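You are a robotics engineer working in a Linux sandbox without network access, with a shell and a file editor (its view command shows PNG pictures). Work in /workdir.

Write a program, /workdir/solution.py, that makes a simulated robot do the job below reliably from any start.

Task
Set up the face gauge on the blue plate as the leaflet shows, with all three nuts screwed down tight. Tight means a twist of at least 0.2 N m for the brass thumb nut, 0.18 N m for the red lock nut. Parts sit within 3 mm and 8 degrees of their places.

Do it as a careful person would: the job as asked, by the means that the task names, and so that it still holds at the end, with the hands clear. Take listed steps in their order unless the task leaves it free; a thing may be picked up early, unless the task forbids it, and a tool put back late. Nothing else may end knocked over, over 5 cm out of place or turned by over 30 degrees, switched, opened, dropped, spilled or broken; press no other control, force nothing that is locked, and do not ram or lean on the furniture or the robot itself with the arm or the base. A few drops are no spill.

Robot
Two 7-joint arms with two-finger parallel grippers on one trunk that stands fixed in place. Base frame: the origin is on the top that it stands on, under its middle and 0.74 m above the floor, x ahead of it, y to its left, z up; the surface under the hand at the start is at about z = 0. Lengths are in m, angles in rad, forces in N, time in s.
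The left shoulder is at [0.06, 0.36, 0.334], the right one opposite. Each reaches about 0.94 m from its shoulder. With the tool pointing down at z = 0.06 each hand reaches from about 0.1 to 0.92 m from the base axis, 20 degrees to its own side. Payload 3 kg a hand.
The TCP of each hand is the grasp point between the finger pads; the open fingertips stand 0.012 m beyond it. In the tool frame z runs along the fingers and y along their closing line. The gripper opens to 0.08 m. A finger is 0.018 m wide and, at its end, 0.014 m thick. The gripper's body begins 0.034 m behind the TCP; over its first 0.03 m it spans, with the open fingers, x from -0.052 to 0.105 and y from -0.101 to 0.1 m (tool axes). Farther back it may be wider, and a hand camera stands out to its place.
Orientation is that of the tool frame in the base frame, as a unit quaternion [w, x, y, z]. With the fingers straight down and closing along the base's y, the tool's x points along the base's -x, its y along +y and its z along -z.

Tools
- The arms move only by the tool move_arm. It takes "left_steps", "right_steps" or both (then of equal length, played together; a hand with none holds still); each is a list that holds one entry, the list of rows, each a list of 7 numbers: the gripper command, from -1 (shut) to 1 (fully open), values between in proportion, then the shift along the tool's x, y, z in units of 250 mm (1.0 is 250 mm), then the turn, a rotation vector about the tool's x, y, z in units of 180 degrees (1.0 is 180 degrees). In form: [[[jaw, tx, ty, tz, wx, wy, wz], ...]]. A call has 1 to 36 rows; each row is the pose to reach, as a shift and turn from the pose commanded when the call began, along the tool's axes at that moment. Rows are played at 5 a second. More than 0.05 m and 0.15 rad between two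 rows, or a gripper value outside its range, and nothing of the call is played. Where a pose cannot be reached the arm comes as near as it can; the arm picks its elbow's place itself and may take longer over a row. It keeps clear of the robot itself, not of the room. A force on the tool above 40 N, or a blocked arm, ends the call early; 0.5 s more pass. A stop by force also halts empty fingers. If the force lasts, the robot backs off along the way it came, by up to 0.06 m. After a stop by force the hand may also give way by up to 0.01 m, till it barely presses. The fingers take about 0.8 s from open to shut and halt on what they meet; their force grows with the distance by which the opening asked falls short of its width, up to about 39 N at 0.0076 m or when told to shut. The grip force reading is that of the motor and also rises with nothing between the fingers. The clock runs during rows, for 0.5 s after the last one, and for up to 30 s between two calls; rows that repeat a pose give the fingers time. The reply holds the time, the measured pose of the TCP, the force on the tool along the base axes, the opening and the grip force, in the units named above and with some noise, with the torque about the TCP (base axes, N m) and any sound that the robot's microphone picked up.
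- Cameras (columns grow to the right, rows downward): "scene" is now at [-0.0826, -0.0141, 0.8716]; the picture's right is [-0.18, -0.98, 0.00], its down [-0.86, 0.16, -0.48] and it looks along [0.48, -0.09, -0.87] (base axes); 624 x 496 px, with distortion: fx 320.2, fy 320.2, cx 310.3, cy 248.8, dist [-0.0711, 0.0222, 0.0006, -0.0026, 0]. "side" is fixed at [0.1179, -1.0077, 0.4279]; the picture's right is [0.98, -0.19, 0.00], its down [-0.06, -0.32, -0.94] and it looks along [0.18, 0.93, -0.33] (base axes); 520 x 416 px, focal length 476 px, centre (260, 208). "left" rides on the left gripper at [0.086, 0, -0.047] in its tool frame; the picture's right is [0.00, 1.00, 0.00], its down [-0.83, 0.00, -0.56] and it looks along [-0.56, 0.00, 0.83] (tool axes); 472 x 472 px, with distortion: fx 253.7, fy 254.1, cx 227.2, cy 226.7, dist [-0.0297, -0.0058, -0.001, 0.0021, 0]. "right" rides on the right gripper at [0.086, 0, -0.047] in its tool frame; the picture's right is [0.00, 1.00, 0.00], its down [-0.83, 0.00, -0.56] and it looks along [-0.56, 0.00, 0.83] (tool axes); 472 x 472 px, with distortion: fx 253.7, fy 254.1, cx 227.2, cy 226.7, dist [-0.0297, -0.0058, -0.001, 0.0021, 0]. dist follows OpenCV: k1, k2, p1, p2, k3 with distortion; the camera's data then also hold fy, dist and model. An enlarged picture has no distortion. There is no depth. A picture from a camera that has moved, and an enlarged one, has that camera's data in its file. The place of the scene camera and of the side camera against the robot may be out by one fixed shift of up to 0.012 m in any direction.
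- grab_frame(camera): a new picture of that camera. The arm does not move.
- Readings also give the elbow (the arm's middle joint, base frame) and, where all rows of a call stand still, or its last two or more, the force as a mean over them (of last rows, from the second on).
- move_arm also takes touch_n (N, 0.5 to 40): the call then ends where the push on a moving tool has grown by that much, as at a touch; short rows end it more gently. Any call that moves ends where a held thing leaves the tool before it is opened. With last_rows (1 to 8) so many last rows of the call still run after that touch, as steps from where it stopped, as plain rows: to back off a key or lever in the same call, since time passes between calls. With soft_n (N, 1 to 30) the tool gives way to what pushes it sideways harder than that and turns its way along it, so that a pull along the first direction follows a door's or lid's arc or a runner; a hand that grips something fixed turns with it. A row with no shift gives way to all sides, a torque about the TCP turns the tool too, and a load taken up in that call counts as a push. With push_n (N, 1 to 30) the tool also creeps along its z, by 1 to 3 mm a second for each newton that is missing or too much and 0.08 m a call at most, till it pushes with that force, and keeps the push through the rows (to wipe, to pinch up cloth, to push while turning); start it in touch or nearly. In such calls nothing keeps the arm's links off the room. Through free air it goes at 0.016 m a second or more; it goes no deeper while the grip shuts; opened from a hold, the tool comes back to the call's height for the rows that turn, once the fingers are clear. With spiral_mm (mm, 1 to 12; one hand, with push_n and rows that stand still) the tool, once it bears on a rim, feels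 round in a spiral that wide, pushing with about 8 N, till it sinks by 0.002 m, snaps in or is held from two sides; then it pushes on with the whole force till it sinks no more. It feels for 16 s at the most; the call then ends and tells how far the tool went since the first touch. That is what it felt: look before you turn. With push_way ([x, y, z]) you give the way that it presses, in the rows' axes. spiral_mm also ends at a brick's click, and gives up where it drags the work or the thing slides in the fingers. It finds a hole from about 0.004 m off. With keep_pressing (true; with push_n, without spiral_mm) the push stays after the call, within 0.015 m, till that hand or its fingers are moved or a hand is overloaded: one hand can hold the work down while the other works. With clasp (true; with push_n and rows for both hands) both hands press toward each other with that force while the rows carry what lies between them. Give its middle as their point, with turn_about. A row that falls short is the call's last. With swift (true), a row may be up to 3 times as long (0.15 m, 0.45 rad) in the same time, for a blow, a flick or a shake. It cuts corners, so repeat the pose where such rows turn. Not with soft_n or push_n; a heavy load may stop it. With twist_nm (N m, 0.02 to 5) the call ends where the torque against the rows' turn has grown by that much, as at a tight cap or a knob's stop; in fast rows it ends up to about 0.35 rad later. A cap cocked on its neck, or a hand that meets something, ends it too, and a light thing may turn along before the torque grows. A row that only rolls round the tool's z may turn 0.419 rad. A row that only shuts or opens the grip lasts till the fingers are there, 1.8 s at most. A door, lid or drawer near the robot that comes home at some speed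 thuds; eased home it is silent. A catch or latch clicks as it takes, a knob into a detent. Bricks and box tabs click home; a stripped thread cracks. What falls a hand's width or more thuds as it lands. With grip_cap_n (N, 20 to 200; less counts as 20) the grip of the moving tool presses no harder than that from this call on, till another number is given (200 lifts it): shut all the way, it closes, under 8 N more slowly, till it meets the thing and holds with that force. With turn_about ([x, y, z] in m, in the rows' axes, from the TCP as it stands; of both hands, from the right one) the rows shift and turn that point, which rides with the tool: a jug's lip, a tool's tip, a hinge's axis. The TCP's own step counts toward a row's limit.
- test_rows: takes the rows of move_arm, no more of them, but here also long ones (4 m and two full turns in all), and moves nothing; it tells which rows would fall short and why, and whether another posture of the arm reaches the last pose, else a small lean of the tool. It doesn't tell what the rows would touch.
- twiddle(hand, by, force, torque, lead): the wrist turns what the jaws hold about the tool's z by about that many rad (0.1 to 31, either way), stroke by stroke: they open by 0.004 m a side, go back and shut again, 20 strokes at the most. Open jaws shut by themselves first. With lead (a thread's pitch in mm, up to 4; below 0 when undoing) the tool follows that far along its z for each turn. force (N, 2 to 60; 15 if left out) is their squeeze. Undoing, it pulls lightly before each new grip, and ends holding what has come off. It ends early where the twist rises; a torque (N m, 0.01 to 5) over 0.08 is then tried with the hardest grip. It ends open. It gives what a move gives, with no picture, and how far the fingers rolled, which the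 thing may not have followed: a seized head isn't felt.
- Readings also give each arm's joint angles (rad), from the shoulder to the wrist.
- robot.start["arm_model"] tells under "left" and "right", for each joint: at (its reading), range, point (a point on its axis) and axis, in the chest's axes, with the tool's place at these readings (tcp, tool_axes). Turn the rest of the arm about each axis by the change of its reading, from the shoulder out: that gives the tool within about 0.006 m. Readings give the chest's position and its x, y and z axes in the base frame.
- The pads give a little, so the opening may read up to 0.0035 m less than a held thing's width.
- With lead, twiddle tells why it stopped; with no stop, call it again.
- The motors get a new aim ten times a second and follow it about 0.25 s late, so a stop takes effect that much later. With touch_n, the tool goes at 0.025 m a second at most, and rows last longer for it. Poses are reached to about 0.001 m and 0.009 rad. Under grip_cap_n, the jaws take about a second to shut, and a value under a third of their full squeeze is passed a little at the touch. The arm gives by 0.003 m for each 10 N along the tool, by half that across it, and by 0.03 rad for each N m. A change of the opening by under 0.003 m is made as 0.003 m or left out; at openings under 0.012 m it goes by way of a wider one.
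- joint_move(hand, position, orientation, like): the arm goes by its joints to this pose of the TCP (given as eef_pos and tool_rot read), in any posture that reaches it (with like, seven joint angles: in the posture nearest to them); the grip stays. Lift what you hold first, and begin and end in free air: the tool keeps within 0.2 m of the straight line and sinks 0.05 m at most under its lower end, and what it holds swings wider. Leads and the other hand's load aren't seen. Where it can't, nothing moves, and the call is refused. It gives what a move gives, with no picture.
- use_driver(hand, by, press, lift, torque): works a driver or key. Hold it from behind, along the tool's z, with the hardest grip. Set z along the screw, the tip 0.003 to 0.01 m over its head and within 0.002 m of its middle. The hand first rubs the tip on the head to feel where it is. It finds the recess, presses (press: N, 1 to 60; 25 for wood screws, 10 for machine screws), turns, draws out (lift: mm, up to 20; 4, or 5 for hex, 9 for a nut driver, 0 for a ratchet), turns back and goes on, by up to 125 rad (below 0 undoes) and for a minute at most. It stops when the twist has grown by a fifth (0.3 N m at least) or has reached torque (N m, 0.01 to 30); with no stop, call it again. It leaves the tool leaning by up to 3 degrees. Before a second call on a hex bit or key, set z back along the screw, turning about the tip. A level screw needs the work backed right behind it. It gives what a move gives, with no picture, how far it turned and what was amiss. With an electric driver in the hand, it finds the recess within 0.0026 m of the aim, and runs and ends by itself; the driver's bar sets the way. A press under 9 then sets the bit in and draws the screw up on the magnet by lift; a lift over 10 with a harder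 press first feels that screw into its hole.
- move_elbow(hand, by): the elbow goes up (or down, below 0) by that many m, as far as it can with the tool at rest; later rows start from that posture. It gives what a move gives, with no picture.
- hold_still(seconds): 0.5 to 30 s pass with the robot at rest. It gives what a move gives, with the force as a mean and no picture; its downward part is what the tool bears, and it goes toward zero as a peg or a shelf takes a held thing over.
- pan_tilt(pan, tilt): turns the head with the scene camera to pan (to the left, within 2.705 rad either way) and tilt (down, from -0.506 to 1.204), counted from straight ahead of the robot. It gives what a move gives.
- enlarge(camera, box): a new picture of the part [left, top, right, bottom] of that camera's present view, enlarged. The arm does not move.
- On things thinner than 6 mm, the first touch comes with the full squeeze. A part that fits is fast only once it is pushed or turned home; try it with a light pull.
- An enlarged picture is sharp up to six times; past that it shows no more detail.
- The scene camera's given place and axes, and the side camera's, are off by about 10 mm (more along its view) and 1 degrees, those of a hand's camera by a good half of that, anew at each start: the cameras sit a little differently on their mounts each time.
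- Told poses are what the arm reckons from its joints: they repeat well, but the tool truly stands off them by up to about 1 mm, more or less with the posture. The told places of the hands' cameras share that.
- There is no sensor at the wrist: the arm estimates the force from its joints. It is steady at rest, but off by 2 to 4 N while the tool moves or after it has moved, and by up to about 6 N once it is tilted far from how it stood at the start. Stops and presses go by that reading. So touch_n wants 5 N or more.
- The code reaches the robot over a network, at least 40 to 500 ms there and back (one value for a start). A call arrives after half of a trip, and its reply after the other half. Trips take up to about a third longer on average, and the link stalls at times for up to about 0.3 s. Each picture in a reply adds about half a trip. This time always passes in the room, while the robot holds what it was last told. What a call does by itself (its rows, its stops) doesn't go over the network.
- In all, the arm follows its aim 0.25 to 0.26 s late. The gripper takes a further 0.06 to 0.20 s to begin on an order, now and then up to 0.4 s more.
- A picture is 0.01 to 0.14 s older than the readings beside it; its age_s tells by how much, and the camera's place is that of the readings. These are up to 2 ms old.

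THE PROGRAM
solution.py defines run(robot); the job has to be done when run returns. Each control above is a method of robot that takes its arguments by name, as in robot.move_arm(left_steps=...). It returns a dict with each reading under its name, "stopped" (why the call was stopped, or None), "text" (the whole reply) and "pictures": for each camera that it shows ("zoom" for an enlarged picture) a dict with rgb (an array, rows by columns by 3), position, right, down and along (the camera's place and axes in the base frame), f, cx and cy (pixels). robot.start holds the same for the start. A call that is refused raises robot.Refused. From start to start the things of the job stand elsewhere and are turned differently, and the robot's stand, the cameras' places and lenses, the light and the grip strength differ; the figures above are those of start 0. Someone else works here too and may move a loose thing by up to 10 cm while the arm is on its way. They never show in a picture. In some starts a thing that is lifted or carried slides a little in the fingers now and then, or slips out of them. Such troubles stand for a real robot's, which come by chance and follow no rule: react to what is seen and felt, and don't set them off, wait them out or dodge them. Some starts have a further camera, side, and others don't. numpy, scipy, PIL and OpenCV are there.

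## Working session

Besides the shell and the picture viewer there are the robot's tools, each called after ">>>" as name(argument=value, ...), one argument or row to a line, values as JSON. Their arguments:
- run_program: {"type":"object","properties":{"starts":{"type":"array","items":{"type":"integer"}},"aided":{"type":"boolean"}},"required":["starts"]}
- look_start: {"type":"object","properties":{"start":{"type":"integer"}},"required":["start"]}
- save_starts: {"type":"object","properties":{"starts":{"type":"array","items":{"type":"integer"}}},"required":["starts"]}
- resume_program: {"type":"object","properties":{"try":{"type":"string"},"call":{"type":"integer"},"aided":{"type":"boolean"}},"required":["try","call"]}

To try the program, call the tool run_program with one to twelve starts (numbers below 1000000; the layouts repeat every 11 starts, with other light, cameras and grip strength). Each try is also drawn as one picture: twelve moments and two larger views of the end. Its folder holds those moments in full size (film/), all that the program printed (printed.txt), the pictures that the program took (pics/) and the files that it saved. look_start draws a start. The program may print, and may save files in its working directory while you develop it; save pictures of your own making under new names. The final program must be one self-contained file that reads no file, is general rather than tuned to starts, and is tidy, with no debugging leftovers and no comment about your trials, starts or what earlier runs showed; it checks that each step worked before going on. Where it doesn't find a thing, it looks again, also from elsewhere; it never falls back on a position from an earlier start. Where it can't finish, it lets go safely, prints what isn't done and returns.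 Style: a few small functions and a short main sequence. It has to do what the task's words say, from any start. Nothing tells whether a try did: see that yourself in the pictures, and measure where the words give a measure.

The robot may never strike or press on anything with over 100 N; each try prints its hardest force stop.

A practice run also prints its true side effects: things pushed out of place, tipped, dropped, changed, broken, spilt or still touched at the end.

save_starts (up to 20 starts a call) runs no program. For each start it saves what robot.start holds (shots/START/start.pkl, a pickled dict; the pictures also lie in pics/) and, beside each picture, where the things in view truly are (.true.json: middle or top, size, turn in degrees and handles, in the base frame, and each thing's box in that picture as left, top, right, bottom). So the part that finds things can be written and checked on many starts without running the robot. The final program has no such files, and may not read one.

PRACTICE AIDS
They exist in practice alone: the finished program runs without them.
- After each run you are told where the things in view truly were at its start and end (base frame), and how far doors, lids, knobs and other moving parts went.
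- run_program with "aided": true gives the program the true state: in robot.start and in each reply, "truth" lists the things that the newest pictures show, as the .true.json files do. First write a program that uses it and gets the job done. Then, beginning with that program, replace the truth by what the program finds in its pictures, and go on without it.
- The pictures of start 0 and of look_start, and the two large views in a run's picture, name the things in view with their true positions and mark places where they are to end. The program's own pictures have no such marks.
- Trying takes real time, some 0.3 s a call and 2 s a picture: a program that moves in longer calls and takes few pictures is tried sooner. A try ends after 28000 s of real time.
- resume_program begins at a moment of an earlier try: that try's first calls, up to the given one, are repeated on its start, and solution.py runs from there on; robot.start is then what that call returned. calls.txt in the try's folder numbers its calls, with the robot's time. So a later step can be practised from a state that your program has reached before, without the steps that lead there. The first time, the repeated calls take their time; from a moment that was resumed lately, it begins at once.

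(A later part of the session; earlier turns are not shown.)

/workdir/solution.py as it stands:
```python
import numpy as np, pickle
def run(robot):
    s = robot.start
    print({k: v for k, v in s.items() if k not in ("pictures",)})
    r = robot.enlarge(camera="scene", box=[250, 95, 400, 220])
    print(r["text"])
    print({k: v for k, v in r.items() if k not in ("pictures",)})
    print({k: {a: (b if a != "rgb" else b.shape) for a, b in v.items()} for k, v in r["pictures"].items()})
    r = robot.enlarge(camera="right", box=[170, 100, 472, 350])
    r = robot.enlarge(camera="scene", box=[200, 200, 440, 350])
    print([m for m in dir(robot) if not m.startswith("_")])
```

View /workdir/runs/002_start0/film.png

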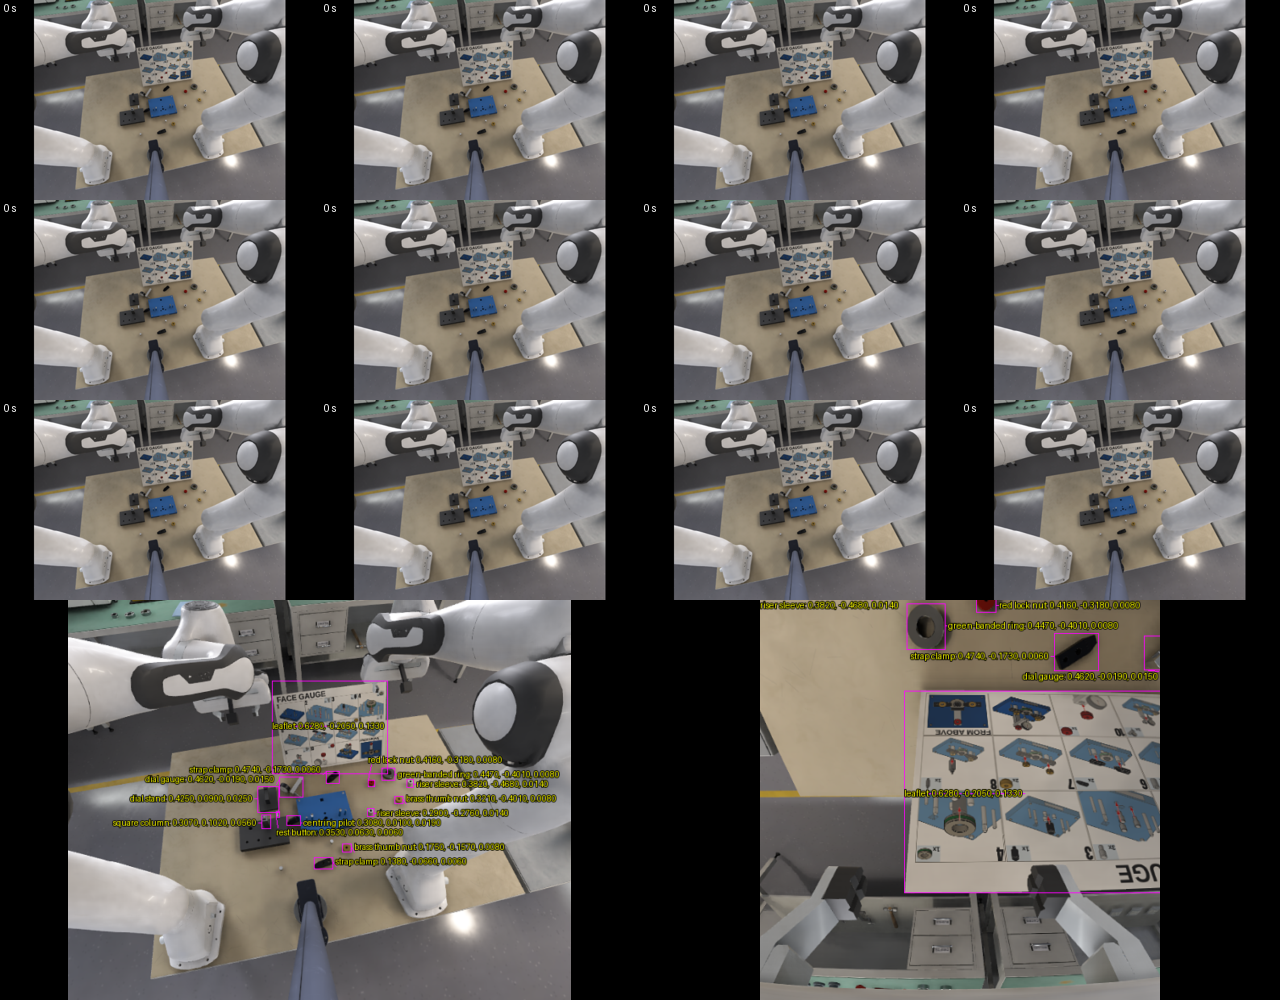

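View /workdir/runs/002_start0/pics/001_zoom.png

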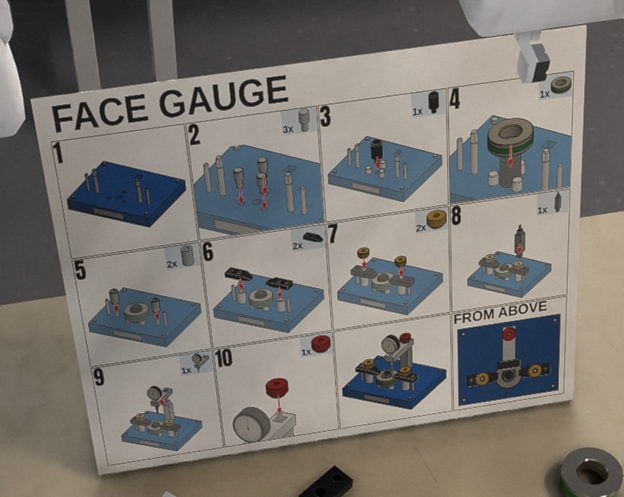

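View /workdir/runs/002_start0/pics/003_zoom.png

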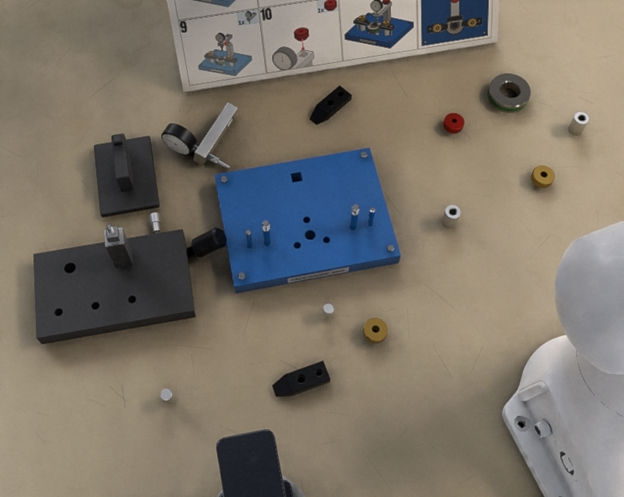

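```bash
cd /workdir; python3 - <<'EOF'
import json,pickle
for s in range(11):
    d=pickle.load(open(f'shots/{s}/start.pkl','rb'))
    print('---',s,list(d['pictures']), d['left_eef_pos'], d['right_eef_pos'], d['head pan, tilt'], d['chest position'], d['chest axes'][0], d['pictures']['scene']['position'], d['pictures']['scene']['rgb'].shape, d['pictures']['right']['rgb'].shape, d['pictures']['right']['f'])
    th={}
    for c in d['pictures']:
        for t in json.load(open(f'shots/{s}/pics/000_{c}.true.json'))['things']:
            th[(t['name'],tuple(t['centre']))]=t
    for k,t in th.items(): print('  ',t['name'][:14].ljust(14),t['centre'],t['size'],int(t['yaw']),t['tilt'])
EOF
```

```text
--- 0 ['scene', 'right', 'left', 'side'] [0.5159, 0.1062, 0.3501] [0.5604, -0.3689, 0.3382] [-0.18, 1.065] [-0.0001, -0.0, 0.3341] [1.0, 0.0004, 0.0] [-0.0826 -0.0141  0.8716] (496, 624, 3) (472, 472, 3) 253.7
   rest button    [0.146, 0.073, 0.012] [0.012, 0.012, 0.024] 83 0
   rest button    [0.204, -0.111, 0.012] [0.012, 0.012, 0.024] -16 0
   rest button    [0.353, 0.063, 0.006] [0.012, 0.012, 0.024] 91 90
   centring pilot [0.308, 0.01, 0.019] [0.025, 0.025, 0.049] 44 52
   green-banded r [0.447, -0.401, 0.008] [0.052, 0.052, 0.015] -4 0
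   riser sleeve   [0.29, -0.276, 0.014] [0.018, 0.018, 0.027] -121 0
   strap clamp    [0.138, -0.066, 0.006] [0.06, 0.022, 0.011] -81 0
   riser sleeve   [0.382, -0.468, 0.014] [0.018, 0.018, 0.027] -30 0
   strap clamp    [0.474, -0.173, 0.006] [0.06, 0.022, 0.011] -56 0
   square column  [0.307, 0.102, 0.056] [0.02, 0.02, 0.101] -91 0
   dial gauge     [0.462, -0.019, 0.015] [0.042, 0.081, 0.093] -128 77
   brass thumb nu [0.321, -0.401, 0.008] [0.026, 0.026, 0.015] 93 0
   brass thumb nu [0.175, -0.157, 0.008] [0.026, 0.026, 0.015] 173 0
   red lock nut   [0.416, -0.318, 0.008] [0.025, 0.025, 0.015] -51 0
   leaflet        [0.628, -0.205, 0.133] [0.42, 0.193, 0.265] -90 0
   dial stand     [0.425, 0.09, 0.025] [0.07, 0.1, 0.05] -90 0
--- 1 ['scene', 'right', 'left', 'side'] [0.4656, 0.3804, 0.312] [0.6376, -0.1803, 0.3223] [-0.115, 1.154] [0.0001, -0.0, 0.3339] [1.0, 0.0, 0.0] [-0.0902 -0.0081  0.865 ] (496, 624, 3) (472, 472, 3) 253.7
   rest button    [0.135, 0.172, 0.012] [0.012, 0.012, 0.024] 163 0
   rest button    [0.457, 0.045, 0.012] [0.012, 0.012, 0.024] -16 0
   rest button    [0.412, 0.122, 0.012] [0.012, 0.012, 0.024] -98 0
   centring pilot [0.426, 0.324, 0.025] [0.025, 0.025, 0.049] -140 0
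   green-banded r [0.132, -0.081, 0.008] [0.052, 0.052, 0.015] 12 0
   riser sleeve   [0.398, -0.341, 0.014] [0.018, 0.018, 0.027] -44 0
   strap clamp    [0.116, 0.083, 0.006] [0.06, 0.022, 0.011] 141 0
   riser sleeve   [0.212, -0.268, 0.014] [0.018, 0.018, 0.027] 145 0
   strap clamp    [0.373, -0.239, 0.006] [0.06, 0.022, 0.011] 159 0
   square column  [0.269, 0.181, 0.056] [0.02, 0.02, 0.101] -88 0
   dial gauge     [0.449, -0.063, 0.015] [0.042, 0.081, 0.093] 174 77
   brass thumb nu [0.2, -0.056, 0.008] [0.026, 0.026, 0.015] 37 0
   brass thumb nu [0.366, -0.419, 0.008] [0.026, 0.026, 0.015] 122 0
   red lock nut   [0.191, -0.199, 0.008] [0.025, 0.025, 0.015] -117 0
   leaflet        [0.628, -0.076, 0.133] [0.42, 0.193, 0.265] -91 0
   dial stand     [0.425, 0.19, 0.025] [0.07, 0.1, 0.05] -90 0
--- 2 ['scene', 'right', 'left', 'side'] [0.4745, 0.4758, 0.3479] [0.5206, 0.0532, 0.3556] [0.11, 1.173] [-0.0, -0.0, 0.3341] [1.0, 0.0, 0.0] [-0.0919  0.0075  0.8638] (496, 624, 3) (472, 472, 3) 253.7
   rest button    [0.249, 0.205, 0.012] [0.012, 0.012, 0.024] 35 0
   rest button    [0.441, 0.183, 0.012] [0.012, 0.012, 0.024] 104 0
   rest button    [0.16, 0.258, 0.012] [0.012, 0.012, 0.024] 139 0
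   centring pilot [0.393, 0.405, 0.025] [0.025, 0.025, 0.049] 50 0
   green-banded r [0.275, -0.127, 0.008] [0.052, 0.052, 0.015] -81 0
   riser sleeve   [0.14, 0.12, 0.014] [0.018, 0.018, 0.027] -130 0
   strap clamp    [0.347, -0.255, 0.006] [0.06, 0.022, 0.011] 36 0
   riser sleeve   [0.059, -0.189, 0.014] [0.018, 0.018, 0.027] 32 0
   strap clamp    [0.457, 0.017, 0.006] [0.06, 0.022, 0.011] 89 0
   square column  [0.332, 0.301, 0.056] [0.02, 0.02, 0.101] -90 0
   dial gauge     [0.192, 0.296, 0.015] [0.042, 0.081, 0.093] 90 77
   brass thumb nu [0.211, 0.099, 0.008] [0.026, 0.026, 0.015] 23 0
   brass thumb nu [0.143, 0.062, 0.008] [0.026, 0.026, 0.015] -138 0
   red lock nut   [0.178, -0.04, 0.008] [0.025, 0.025, 0.015] -156 0
   leaflet        [0.616, 0.118, 0.133] [0.42, 0.193, 0.265] -87 0
   dial stand     [0.425, 0.29, 0.025] [0.07, 0.1, 0.05] -90 0
--- 3 ['scene', 'right', 'left', 'side'] [0.52, 0.3062, 0.303] [0.4809, -0.066, 0.3708] [-0.171, 1.107] [-0.0, -0.0, 0.3339] [1.0, 0.0, 0.0] [-0.0863 -0.0127  0.8685] (496, 624, 3) (472, 472, 3) 253.7
   rest button    [0.128, 0.251, 0.012] [0.012, 0.012, 0.024] -125 0
   rest button    [0.175, 0.032, 0.006] [0.012, 0.012, 0.024] 90 90
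   rest button    [0.398, -0.041, 0.012] [0.012, 0.012, 0.024] -115 0
   centring pilot [0.147, 0.086, 0.012] [0.025, 0.025, 0.049] 90 90
   green-banded r [0.181, -0.348, 0.008] [0.052, 0.052, 0.015] -165 0
   riser sleeve   [0.118, 0.119, 0.014] [0.018, 0.018, 0.027] 168 0
   strap clamp    [0.231, -0.138, 0.006] [0.06, 0.022, 0.011] 116 0
   riser sleeve   [0.14, -0.061, 0.014] [0.018, 0.018, 0.027] 137 0
   strap clamp    [0.106, 0.021, 0.006] [0.06, 0.022, 0.011] 146 0
   square column  [0.259, 0.277, 0.056] [0.02, 0.02, 0.101] -84 0
   dial gauge     [0.344, 0.018, 0.042] [0.042, 0.081, 0.093] 131 7
   brass thumb nu [0.343, -0.113, 0.008] [0.026, 0.026, 0.015] -173 0
   brass thumb nu [0.194, -0.221, 0.008] [0.026, 0.026, 0.015] 96 0
   red lock nut   [0.068, -0.187, 0.008] [0.025, 0.025, 0.015] -3 0
   leaflet        [0.556, -0.109, 0.133] [0.42, 0.193, 0.265] -97 0
   dial stand     [0.375, 0.24, 0.025] [0.07, 0.1, 0.05] -90 0
--- 4 ['scene', 'right', 'left', 'side'] [0.5248, 0.3358, 0.3087] [0.5248, -0.1482, 0.286] [-0.201, 1.143] [0.0, -0.0001, 0.3337] [1.0, 0.0004, 0.0] [-0.0902 -0.0143  0.8657] (496, 624, 3) (472, 472, 3) 253.7
   rest button    [0.2, 0.225, 0.012] [0.012, 0.012, 0.024] -22 0
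   rest button    [0.34, 0.109, 0.006] [0.012, 0.012, 0.024] 180 90
   rest button    [0.224, -0.027, 0.012] [0.012, 0.012, 0.024] 124 0
   centring pilot [0.464, 0.08, 0.025] [0.025, 0.025, 0.049] 108 0
   green-banded r [0.291, -0.201, 0.008] [0.052, 0.052, 0.015] 56 0
   riser sleeve   [0.184, -0.266, 0.014] [0.018, 0.018, 0.027] 94 0
   strap clamp    [0.383, -0.187, 0.006] [0.06, 0.022, 0.011] -71 0
   riser sleeve   [0.266, -0.114, 0.014] [0.018, 0.018, 0.027] 135 0
   strap clamp    [0.228, -0.319, 0.006] [0.06, 0.022, 0.011] 92 0
   square column  [0.331, 0.203, 0.056] [0.02, 0.02, 0.101] -92 0
   dial gauge     [0.469, -0.098, 0.015] [0.042, 0.081, 0.093] 162 77
   brass thumb nu [0.17, -0.024, 0.008] [0.026, 0.026, 0.015] -26 0
   brass thumb nu [0.073, -0.143, 0.008] [0.026, 0.026, 0.015] 78 0
   red lock nut   [0.187, -0.087, 0.008] [0.025, 0.025, 0.015] 54 0
   leaflet        [0.62, -0.123, 0.133] [0.42, 0.193, 0.265] -89 0
   dial stand     [0.425, 0.19, 0.025] [0.07, 0.1, 0.05] -90 0
--- 5 ['scene', 'right', 'left', 'side'] [0.5687, 0.1687, 0.3597] [0.4971, -0.2822, 0.3633] [-0.173, 1.152] [-0.0, -0.0001, 0.3342] [1.0, 0.0, 0.0] [-0.0906 -0.012   0.8651] (496, 624, 3) (472, 472, 3) 253.7
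   rest button    [0.214, 0.1, 0.012] [0.012, 0.012, 0.024] -4 0
   rest button    [0.346, 0.297, 0.012] [0.012, 0.012, 0.024] 121 0
   rest button    [0.477, 0.212, 0.012] [0.012, 0.012, 0.024] 95 0
   centring pilot [0.089, 0.002, 0.025] [0.025, 0.025, 0.049] 29 0
   green-banded r [0.434, -0.452, 0.008] [0.052, 0.052, 0.015] 149 0
   riser sleeve   [0.425, -0.118, 0.014] [0.018, 0.018, 0.027] -43 0
   strap clamp    [0.154, -0.019, 0.006] [0.06, 0.022, 0.011] -12 0
   riser sleeve   [0.201, -0.167, 0.014] [0.018, 0.018, 0.027] 101 0
   strap clamp    [0.298, -0.317, 0.006] [0.06, 0.022, 0.011] -19 0
   square column  [0.319, 0.166, 0.056] [0.02, 0.02, 0.101] -89 0
   dial gauge     [0.441, -0.036, 0.031] [0.042, 0.081, 0.093] 84 23
   brass thumb nu [0.351, -0.24, 0.008] [0.026, 0.026, 0.015] -90 0
   brass thumb nu [0.275, -0.407, 0.008] [0.026, 0.026, 0.015] 63 0
   red lock nut   [0.085, -0.227, 0.008] [0.025, 0.025, 0.015] 119 0
   leaflet        [0.609, -0.117, 0.133] [0.42, 0.193, 0.265] -91 0
   dial stand     [0.425, 0.14, 0.025] [0.07, 0.1, 0.05] -90 0
--- 6 ['scene', 'right', 'left', 'side'] [0.4571, 0.4659, 0.3168] [0.5562, -0.0608, 0.3492] [0.218, 1.077] [-0.0, 0.0001, 0.3339] [1.0, 0.0, 0.0] [-0.0843  0.0168  0.8707] (496, 624, 3) (472, 472, 3) 253.7
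   rest button    [0.429, 0.164, 0.012] [0.012, 0.012, 0.024] 51 0
   rest button    [0.534, 0.27, 0.012] [0.012, 0.012, 0.024] -166 0
   rest button    [0.337, 0.193, 0.012] [0.012, 0.012, 0.024] 161 0
   centring pilot [0.399, 0.388, 0.025] [0.025, 0.025, 0.049] 131 0
   green-banded r [0.143, 0.154, 0.008] [0.052, 0.052, 0.015] -141 0
   riser sleeve   [0.236, -0.045, 0.014] [0.018, 0.018, 0.027] -118 0
   strap clamp    [0.175, -0.257, 0.006] [0.06, 0.022, 0.011] -43 0
   riser sleeve   [0.435, -0.237, 0.014] [0.018, 0.018, 0.027] 150 0
   strap clamp    [0.356, -0.225, 0.006] [0.06, 0.022, 0.011] 124 0
   square column  [0.277, 0.286, 0.056] [0.02, 0.02, 0.101] -86 0
   dial gauge     [0.352, -0.021, 0.042] [0.042, 0.081, 0.093] 44 7
   brass thumb nu [0.167, 0.018, 0.008] [0.026, 0.026, 0.015] 53 0
   brass thumb nu [0.267, -0.094, 0.008] [0.026, 0.026, 0.015] 164 0
   red lock nut   [0.088, -0.071, 0.008] [0.025, 0.025, 0.015] -132 0
   leaflet        [0.595, -0.062, 0.133] [0.42, 0.193, 0.265] -87 0
   dial stand     [0.425, 0.29, 0.025] [0.07, 0.1, 0.05] -90 0
--- 7 ['scene', 'right', 'left', 'side'] [0.5428, 0.2157, 0.3376] [0.5039, -0.2013, 0.2812] [0.124, 1.119] [0.0001, -0.0, 0.334] [1.0, 0.0, 0.0] [-0.0869  0.0091  0.8676] (496, 624, 3) (472, 472, 3) 253.7
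   rest button    [0.119, 0.032, 0.012] [0.012, 0.012, 0.024] 35 0
   rest button    [0.377, 0.331, 0.012] [0.012, 0.012, 0.024] -175 0
   rest button    [0.446, 0.054, 0.012] [0.012, 0.012, 0.024] 112 0
   centring pilot [0.079, 0.195, 0.025] [0.025, 0.025, 0.049] 142 0
   green-banded r [-0.024, -0.18, 0.008] [0.052, 0.052, 0.015] 2 0
   riser sleeve   [0.391, 0.037, 0.014] [0.018, 0.018, 0.027] 166 0
   strap clamp    [0.251, -0.235, 0.006] [0.06, 0.022, 0.011] -118 0
   riser sleeve   [0.302, -0.093, 0.014] [0.018, 0.018, 0.027] 108 0
   strap clamp    [0.159, -0.164, 0.006] [0.06, 0.022, 0.011] 119 0
   square column  [0.265, 0.255, 0.056] [0.02, 0.02, 0.101] -90 0
   dial gauge     [0.345, 0.157, 0.015] [0.042, 0.081, 0.093] 59 77
   brass thumb nu [0.356, -0.119, 0.008] [0.026, 0.026, 0.015] 31 0
   brass thumb nu [0.309, -0.232, 0.008] [0.026, 0.026, 0.015] -139 0
   red lock nut   [0.357, -0.172, 0.008] [0.025, 0.025, 0.015] -57 0
   leaflet        [0.583, 0.01, 0.133] [0.42, 0.193, 0.265] -90 0
   dial stand     [0.375, 0.24, 0.025] [0.07, 0.1, 0.05] -90 0
--- 8 ['scene', 'right', 'left', 'side'] [0.6839, 0.1283, 0.2875] [0.4446, -0.3044, 0.3374] [-0.073, 1.136] [0.0002, 0.0, 0.3341] [1.0, 0.0, 0.0] [-0.0882 -0.0053  0.8663] (496, 624, 3) (472, 472, 3) 253.7
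   rest button    [0.142, -0.058, 0.012] [0.012, 0.012, 0.024] -39 0
   rest button    [0.164, 0.028, 0.012] [0.012, 0.012, 0.024] -24 0
   rest button    [0.448, 0.073, 0.012] [0.012, 0.012, 0.024] 107 0
   centring pilot [0.407, 0.05, 0.025] [0.025, 0.025, 0.049] 67 0
   green-banded r [0.457, -0.031, 0.008] [0.052, 0.052, 0.015] -117 0
   riser sleeve   [0.181, -0.013, 0.014] [0.018, 0.018, 0.027] -68 0
   strap clamp    [0.192, -0.13, 0.006] [0.06, 0.022, 0.011] -27 0
   riser sleeve   [0.331, -0.207, 0.014] [0.018, 0.018, 0.027] 22 0
   strap clamp    [0.245, -0.233, 0.006] [0.06, 0.022, 0.011] -117 0
   square column  [0.315, 0.169, 0.056] [0.02, 0.02, 0.101] -101 0
   dial gauge     [0.095, 0.05, 0.015] [0.042, 0.081, 0.093] 77 77
   brass thumb nu [0.356, -0.253, 0.008] [0.026, 0.026, 0.015] -167 0
   brass thumb nu [0.348, -0.337, 0.008] [0.026, 0.026, 0.015] -149 0
   red lock nut   [0.419, -0.208, 0.008] [0.025, 0.025, 0.015] -27 0
   leaflet        [0.625, -0.204, 0.133] [0.42, 0.193, 0.265] -87 0
   dial stand     [0.425, 0.14, 0.025] [0.07, 0.1, 0.05] -90 0
--- 9 ['scene', 'right', 'left', 'side'] [0.5061, 0.353, 0.3655] [0.4805, -0.0675, 0.3561] [-0.044, 1.203] [-0.0, 0.0001, 0.334] [1.0, 0.0004, 0.0] [-0.0946 -0.0028  0.8618] (496, 624, 3) (472, 472, 3) 253.7
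   rest button    [0.193, 0.096, 0.012] [0.012, 0.012, 0.024] 134 0
   rest button    [0.072, 0.203, 0.012] [0.012, 0.012, 0.024] -175 0
   rest button    [0.373, 0.007, 0.012] [0.012, 0.012, 0.024] -28 0
   centring pilot [0.123, 0.196, 0.025] [0.025, 0.025, 0.049] -16 0
   green-banded r [0.22, -0.359, 0.008] [0.052, 0.052, 0.015] 138 0
   riser sleeve   [0.393, -0.129, 0.014] [0.018, 0.018, 0.027] 150 0
   strap clamp    [0.261, -0.135, 0.006] [0.06, 0.022, 0.011] 128 0
   riser sleeve   [0.323, -0.255, 0.014] [0.018, 0.018, 0.027] -164 0
   strap clamp    [0.121, 0.091, 0.006] [0.06, 0.022, 0.011] -140 0
   square column  [0.277, 0.242, 0.056] [0.02, 0.02, 0.101] -85 0
   dial gauge     [0.324, 0.401, 0.015] [0.042, 0.081, 0.093] -11 77
   brass thumb nu [0.189, -0.246, 0.008] [0.026, 0.026, 0.015] 174 0
   brass thumb nu [0.054, -0.201, 0.008] [0.026, 0.026, 0.015] 171 0
   red lock nut   [0.417, -0.178, 0.008] [0.025, 0.025, 0.015] 16 0
   leaflet        [0.554, -0.097, 0.133] [0.42, 0.193, 0.265] -89 0
   dial stand     [0.375, 0.24, 0.025] [0.07, 0.1, 0.05] -90 0
--- 10 ['scene', 'right', 'left', 'side'] [0.4732, 0.2834, 0.2779] [0.5073, -0.1333, 0.3712] [-0.101, 1.168] [-0.0001, -0.0001, 0.3341] [1.0, 0.0, 0.0] [-0.0913 -0.007   0.8641] (496, 624, 3) (472, 472, 3) 253.7
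   rest button    [0.506, 0.297, 0.012] [0.012, 0.012, 0.024] -49 0
   rest button    [0.162, 0.204, 0.012] [0.012, 0.012, 0.024] 112 0
   rest button    [0.484, -0.012, 0.012] [0.012, 0.012, 0.024] -146 0
   centring pilot [0.221, -0.048, 0.025] [0.025, 0.025, 0.049] 146 0
   green-banded r [0.279, -0.166, 0.008] [0.052, 0.052, 0.015] -37 0
   riser sleeve   [0.163, -0.038, 0.014] [0.018, 0.018, 0.027] -172 0
   strap clamp    [0.192, 0.073, 0.006] [0.06, 0.022, 0.011] 98 0
   riser sleeve   [0.369, -0.315, 0.014] [0.018, 0.018, 0.027] -35 0
   strap clamp    [0.464, -0.1, 0.006] [0.06, 0.022, 0.011] -26 0
   square column  [0.322, 0.22, 0.056] [0.02, 0.02, 0.101] -83 0
   dial gauge     [0.328, -0.175, 0.015] [0.042, 0.081, 0.093] 8 77
   brass thumb nu [0.377, -0.457, 0.008] [0.026, 0.026, 0.015] 137 0
   brass thumb nu [0.078, -0.215, 0.008] [0.026, 0.026, 0.015] -57 0
   red lock nut   [0.413, -0.196, 0.008] [0.025, 0.025, 0.015] 17 0
   dial stand     [0.425, 0.19, 0.025] [0.07, 0.1, 0.05] -90 0
   leaflet        [0.62, -0.082, 0.133] [0.42, 0.193, 0.265] -91 0
```

```bash
cd /workdir; mkdir -p view; python3 - <<'EOF'
import pickle, numpy as np, cv2
from PIL import Image
ims=[]
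for s in range(11):
    d=pickle.load(open(f'shots/{s}/start.pkl','rb'))
    im=d['pictures']['scene']['rgb'][100:400,130:490]
    ims.append(cv2.resize(im,None,fx=1.7,fy=1.7,interpolation=cv2.INTER_CUBIC))
ims.append(np.zeros_like(ims[0]))
Image.fromarray(np.vstack([np.hstack(ims[0:3]),np.hstack(ims[3:6])])).save('view/a.png')
Image.fromarray(np.vstack([np.hstack(ims[6:9]),np.hstack(ims[9:12])])).save('view/b.png')
EOF
```

```text
(no output)
```

View /workdir/view/a.png

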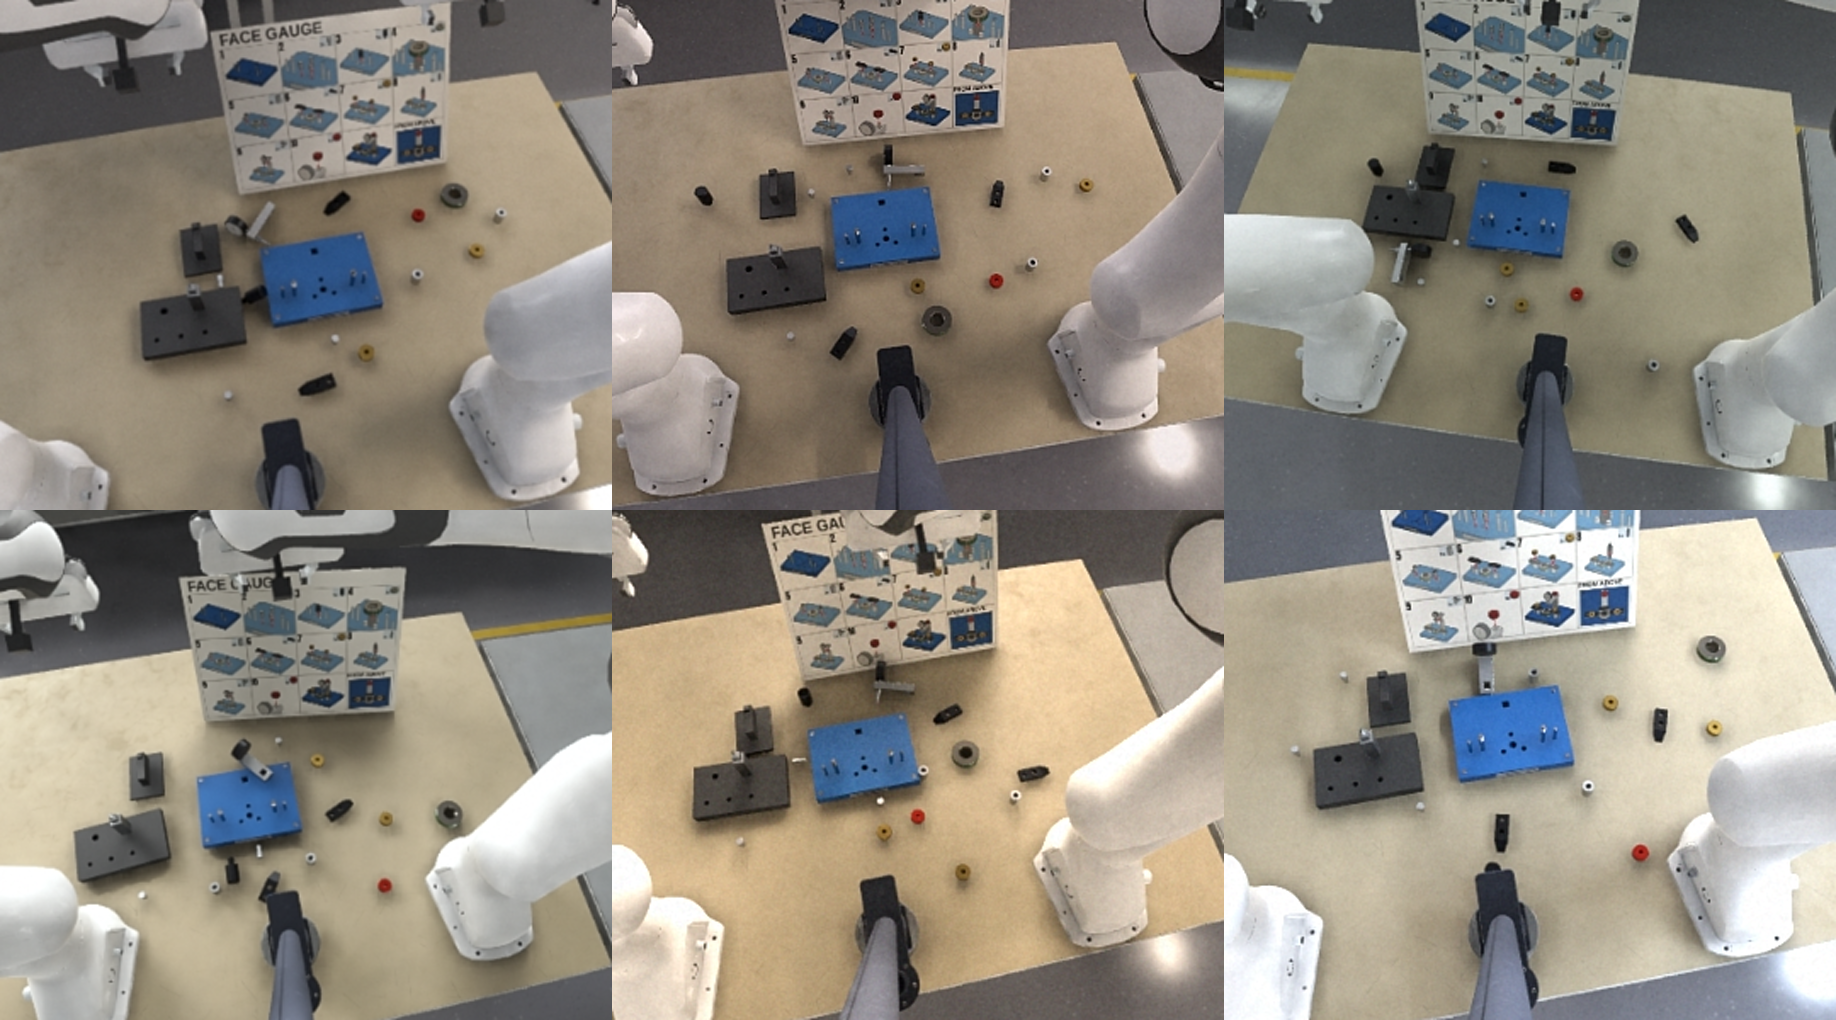

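View /workdir/view/b.png

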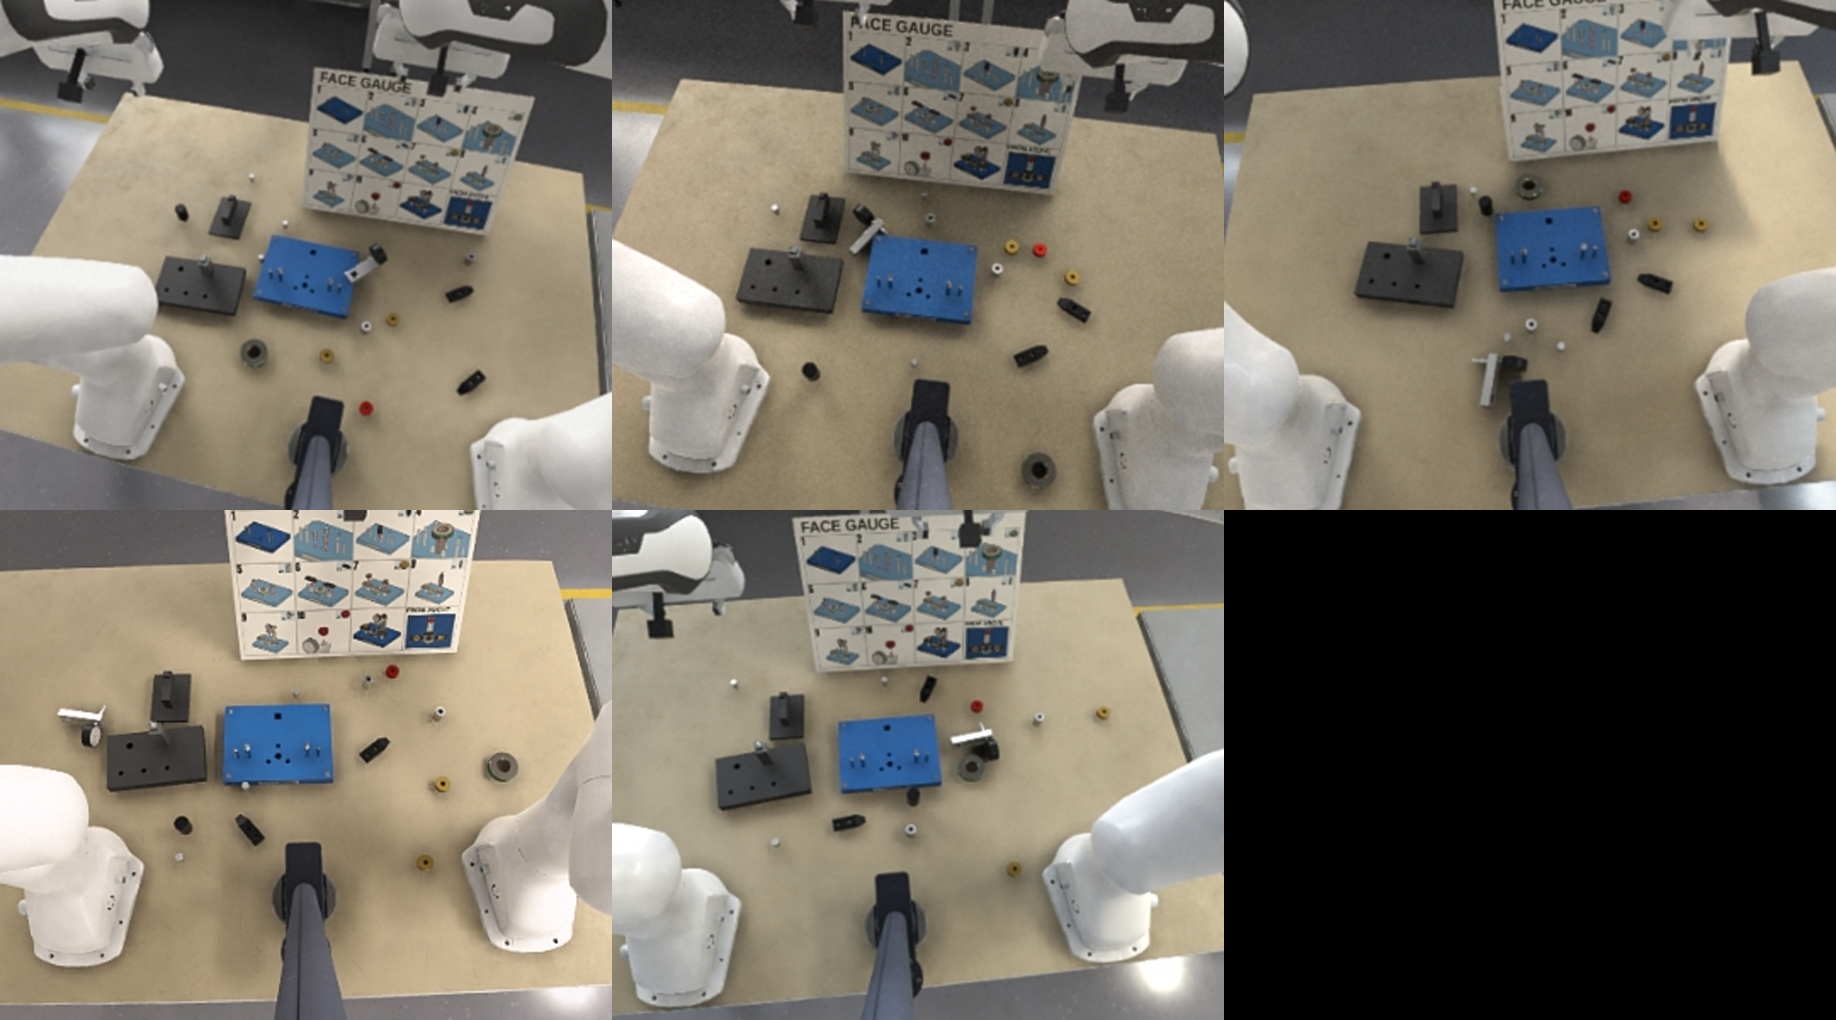

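```bash
cd /workdir; mkdir -p dev; cat > dev/base0.py <<'EOF'
import numpy as np, pickle, math
from scipy.spatial.transform import Rotation as Rot
def qmat(q): return Rot.from_quat([q[1],q[2],q[3],q[0]]).as_matrix()
def matq(R):
    q=Rot.from_matrix(R).as_quat(); return [float(q[3]),float(q[0]),float(q[1]),float(q[2])]
def Rz(a): return Rot.from_rotvec([0,0,a]).as_matrix()
def Ry(a): return Rot.from_rotvec([0,a,0]).as_matrix()
def Rx(a): return Rot.from_rotvec([a,0,0]).as_matrix()
DOWN=np.diag([-1.,1,-1])
def down(yaw=0,pitch=0): return Rz(yaw)@DOWN@Ry(pitch)
class Arm:
    def __init__(s,robot,name):
        s.robot=robot; s.name=name; s.r=robot.start
        s.p=np.array(s.r[name+'_eef_pos']); s.R=qmat(s.r[name+'_tool_rot']); s.jaw=1.0
    def rows(s,p,R,jaw,step=0.04,turn=0.13):
        d=s.R.T@(np.array(p)-s.p); w=Rot.from_matrix(s.R.T@R).as_rotvec()
        n=max(1,int(math.ceil(max(np.linalg.norm(d)/step,np.linalg.norm(w)/turn))))
        return [[jaw,*map(float,d*k/n/0.25),*map(float,w*k/n/np.pi)] for k in range(1,n+1)]
    def go(s,p,R=None,jaw=None,step=0.04,turn=0.13,hold=0,**kw):
        R=s.R if R is None else R; jaw=s.jaw if jaw is None else jaw
        rows=s.rows(p,R,jaw,step,turn); rows+= [rows[-1]]*hold
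        r=s.robot.move_arm(**{s.name+'_steps':[rows]},**kw)
        s.r=r; s.jaw=jaw
        s.p=np.array(p,float); s.R=R
        if r['stopped']:
            print('stopped',r['stopped']); s.p=np.array(r[s.name+'_eef_pos']); s.R=qmat(r[s.name+'_tool_rot'])
        return r
CAM=np.array([0.086,0,-0.047]); ALONG=np.array([-0.5615,0,0.8275])
def view_pose(target,dist,R):
    return np.array(target)-R@(CAM+ALONG*dist)
EOF
cat dev/base0.py > solution.py; cat >> solution.py <<'EOF'
def run(robot):
    L=Arm(robot,'left'); Rr=Arm(robot,'right')
    r=L.go([0.35,0.4,0.35],down(0))
    print(r['text']); print(list(r['pictures']))
    r=Rr.go([0.42,-0.2,0.36],down(0))
    r=Rr.go([0.45,-0.205,0.27],down(0,-0.1))
    print(r['text'])
    for b in ([100,60,250,210],):
        robot.enlarge(camera='right',box=b)
    for j in range(3):
        for i in range(2):
            pass
    r=robot.grab_frame(camera='right'); print(r['text'])
    r=Rr.go([0.35,-0.45,0.35],down(0))
    for x,y in ((255,118),(322,108),(262,155),(325,145)):
        robot.enlarge(camera='scene',box=[x-3,y,x+77,y+64])
    r=robot.test_rows(right_steps=[[[1,0,0,0.5,0,0,0]]]); print(r)
EOF
```

```text
(no output)
```

>>> run_program(
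  starts=[0],
)

```text
start 0: the program ran to its end; ended at 8 s after 11 calls; force stops 0; side effects: none; picture: runs/003_start0/film.png
truly, at the start (base frame, m): rest button middle [0.146, 0.073, 0.012], turned 83.0 degrees; rest button middle [0.204, -0.111, 0.012], turned -16.0 degrees; rest button middle [0.353, 0.063, 0.006], turned 91.0 degrees; centring pilot middle [0.308, 0.01, 0.019], turned 44.0 degrees; green-banded ring middle [0.447, -0.401, 0.008], turned -4.0 degrees; riser sleeve middle [0.29, -0.276, 0.014], turned -121.0 degrees; strap clamp middle [0.138, -0.066, 0.006], turned -81.0 degrees; riser sleeve middle [0.382, -0.468, 0.014], turned -30.0 degrees; strap clamp middle [0.474, -0.173, 0.006], turned -56.0 degrees; square column middle [0.307, 0.102, 0.056], turned -91.0 degrees; dial gauge middle [0.462, -0.019, 0.015], turned -128.0 degrees; brass thumb nut middle [0.321, -0.401, 0.008], turned 93.0 degrees; brass thumb nut middle [0.175, -0.157, 0.008], turned 173.0 degrees; red lock nut middle [0.416, -0.318, 0.008], turned -51.0 degrees; leaflet middle [0.628, -0.205, 0.133], turned -90.0 degrees; dial stand middle [0.425, 0.09, 0.025], turned -90.0 degrees
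truly, at the end (base frame, m): rest button middle [0.146, 0.073, 0.012], turned 83.0 degrees; rest button middle [0.204, -0.111, 0.012], turned -16.0 degrees; rest button middle [0.353, 0.063, 0.006], turned 91.0 degrees; centring pilot middle [0.308, 0.01, 0.019], turned 44.0 degrees; green-banded ring middle [0.447, -0.401, 0.008], turned -4.0 degrees; riser sleeve middle [0.29, -0.276, 0.014], turned -121.0 degrees; strap clamp middle [0.138, -0.066, 0.006], turned -81.0 degrees; riser sleeve middle [0.382, -0.468, 0.014], turned -30.0 degrees; strap clamp middle [0.474, -0.173, 0.006], turned -56.0 degrees; square column middle [0.307, 0.102, 0.056], turned -91.0 degrees; dial gauge middle [0.462, -0.019, 0.015], turned -128.0 degrees; brass thumb nut middle [0.321, -0.401, 0.008], turned 93.0 degrees; brass thumb nut middle [0.175, -0.157, 0.008], turned 173.0 degrees; red lock nut middle [0.416, -0.318, 0.008], turned -51.0 degrees; pin rack middle [0.282, 0.117, 0.011], turned -91.0 degrees
t: 2.4
left_eef_pos: [0.3495, 0.4001, 0.3504]
left_tool_rot: [0.002, 0.0, 1.0, -0.003]
left_contact_force: [0.9, 0.3, -0.1]
left_wrist_torque: [-0.07, -0.09, 0.08]
left_width: 0.0801
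left_grasp_force: 0.0
left_joint angles: [0.154, -0.888, -0.253, 2.754, -0.201, 1.264, 0.052]
left_elbow: [-0.1301, 0.4101, 0.595]
right_eef_pos: [0.5603, -0.3689, 0.3381]
right_tool_rot: [0.0, 0.0, 1.0, 0.0]
right_contact_force: [-0.8, 0.0, -1.0]
right_wrist_torque: [-0.08, 0.09, 0.01]
right_width: 0.0801
right_grasp_force: 0.1
right_joint angles: [-0.016, -0.143, -0.002, 2.22, 0.0, 1.066, -0.019]
right_elbow: [0.096, -0.3611, 0.659]
left joints allow a turn about the tool's z of: [4.538, -3.142]
chest position: [-0.0001, -0.0, 0.3341]
chest axes: [[1.0, 0.0, 0.0], [0.0, 1.0, 0.0], [0.0, 0.0, 1.0]]
head pan, tilt: [-0.18, 1.065]
[]
t: 5.4
left_eef_pos: [0.3504, 0.3997, 0.3504]
left_tool_rot: [0.0, -0.001, 1.0, 0.0]
left_contact_force: [1.1, 0.5, -0.5]
left_wrist_torque: [-0.07, -0.09, 0.05]
left_width: 0.0801
left_grasp_force: 0.0
left_joint angles: [0.154, -0.885, -0.25, 2.752, -0.202, 1.264, 0.058]
left_elbow: [-0.128, 0.4101, 0.5961]
right_eef_pos: [0.45, -0.2052, 0.2702]
right_tool_rot: [0.048, 0.0, 0.999, 0.001]
right_contact_force: [-0.3, 1.1, -0.5]
right_wrist_torque: [-0.26, 0.05, 0.08]
right_width: 0.0801
right_grasp_force: 0.0
right_joint angles: [0.134, -0.358, 0.258, 2.635, 0.08, 0.764, 0.325]
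right_elbow: [0.021, -0.3442, 0.6579]
right joints allow a turn about the tool's z of: [2.443, -4.712]
chest position: [-0.0001, -0.0, 0.3341]
chest axes: [[1.0, 0.0, 0.0], [0.0, 1.0, 0.0], [0.0, 0.0, 1.0]]
head pan, tilt: [-0.18, 1.065]
taken
{'stopped': None, 'text': 'every row is in reach', 'every row is in reach': '', 'pictures': {}}
```

```bash
cd /workdir; ls runs/003_start0/pics; cat runs/003_start0/calls.txt; python3 - <<'EOF'
import numpy as np, cv2, glob
fs=sorted(glob.glob('runs/003_start0/pics/*zoom.png'))[1:]
ims=[cv2.resize(cv2.imread(f),(900,720),interpolation=cv2.INTER_CUBIC) for f in fs]
print([cv2.imread(f).shape for f in fs])
cv2.imwrite('view/a.png',np.vstack([np.hstack(ims[:2]),np.hstack(ims[2:4])]))
EOF
```

```text
000_left.json
000_left.png
000_right.json
000_right.png
000_scene.json
000_scene.png
000_side.json
000_side.png
005_zoom.json
005_zoom.png
006_right.json
006_right.png
008_zoom.json
008_zoom.png
009_zoom.json
009_zoom.png
010_zoom.json
010_zoom.png
011_zoom.json
011_zoom.png
1 2.4 s move_arm
2 4.2 s move_arm
3 5.4 s move_arm
4 5.5 s enlarge
5 5.6 s grab_frame
6 7.6 s move_arm
7 7.7 s enlarge
8 7.9 s enlarge
9 8.0 s enlarge
10 8.2 s enlarge
11 8.3 s test_rows
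[(497, 624, 3), (497, 624, 3), (497, 624, 3), (497, 624, 3)]
```

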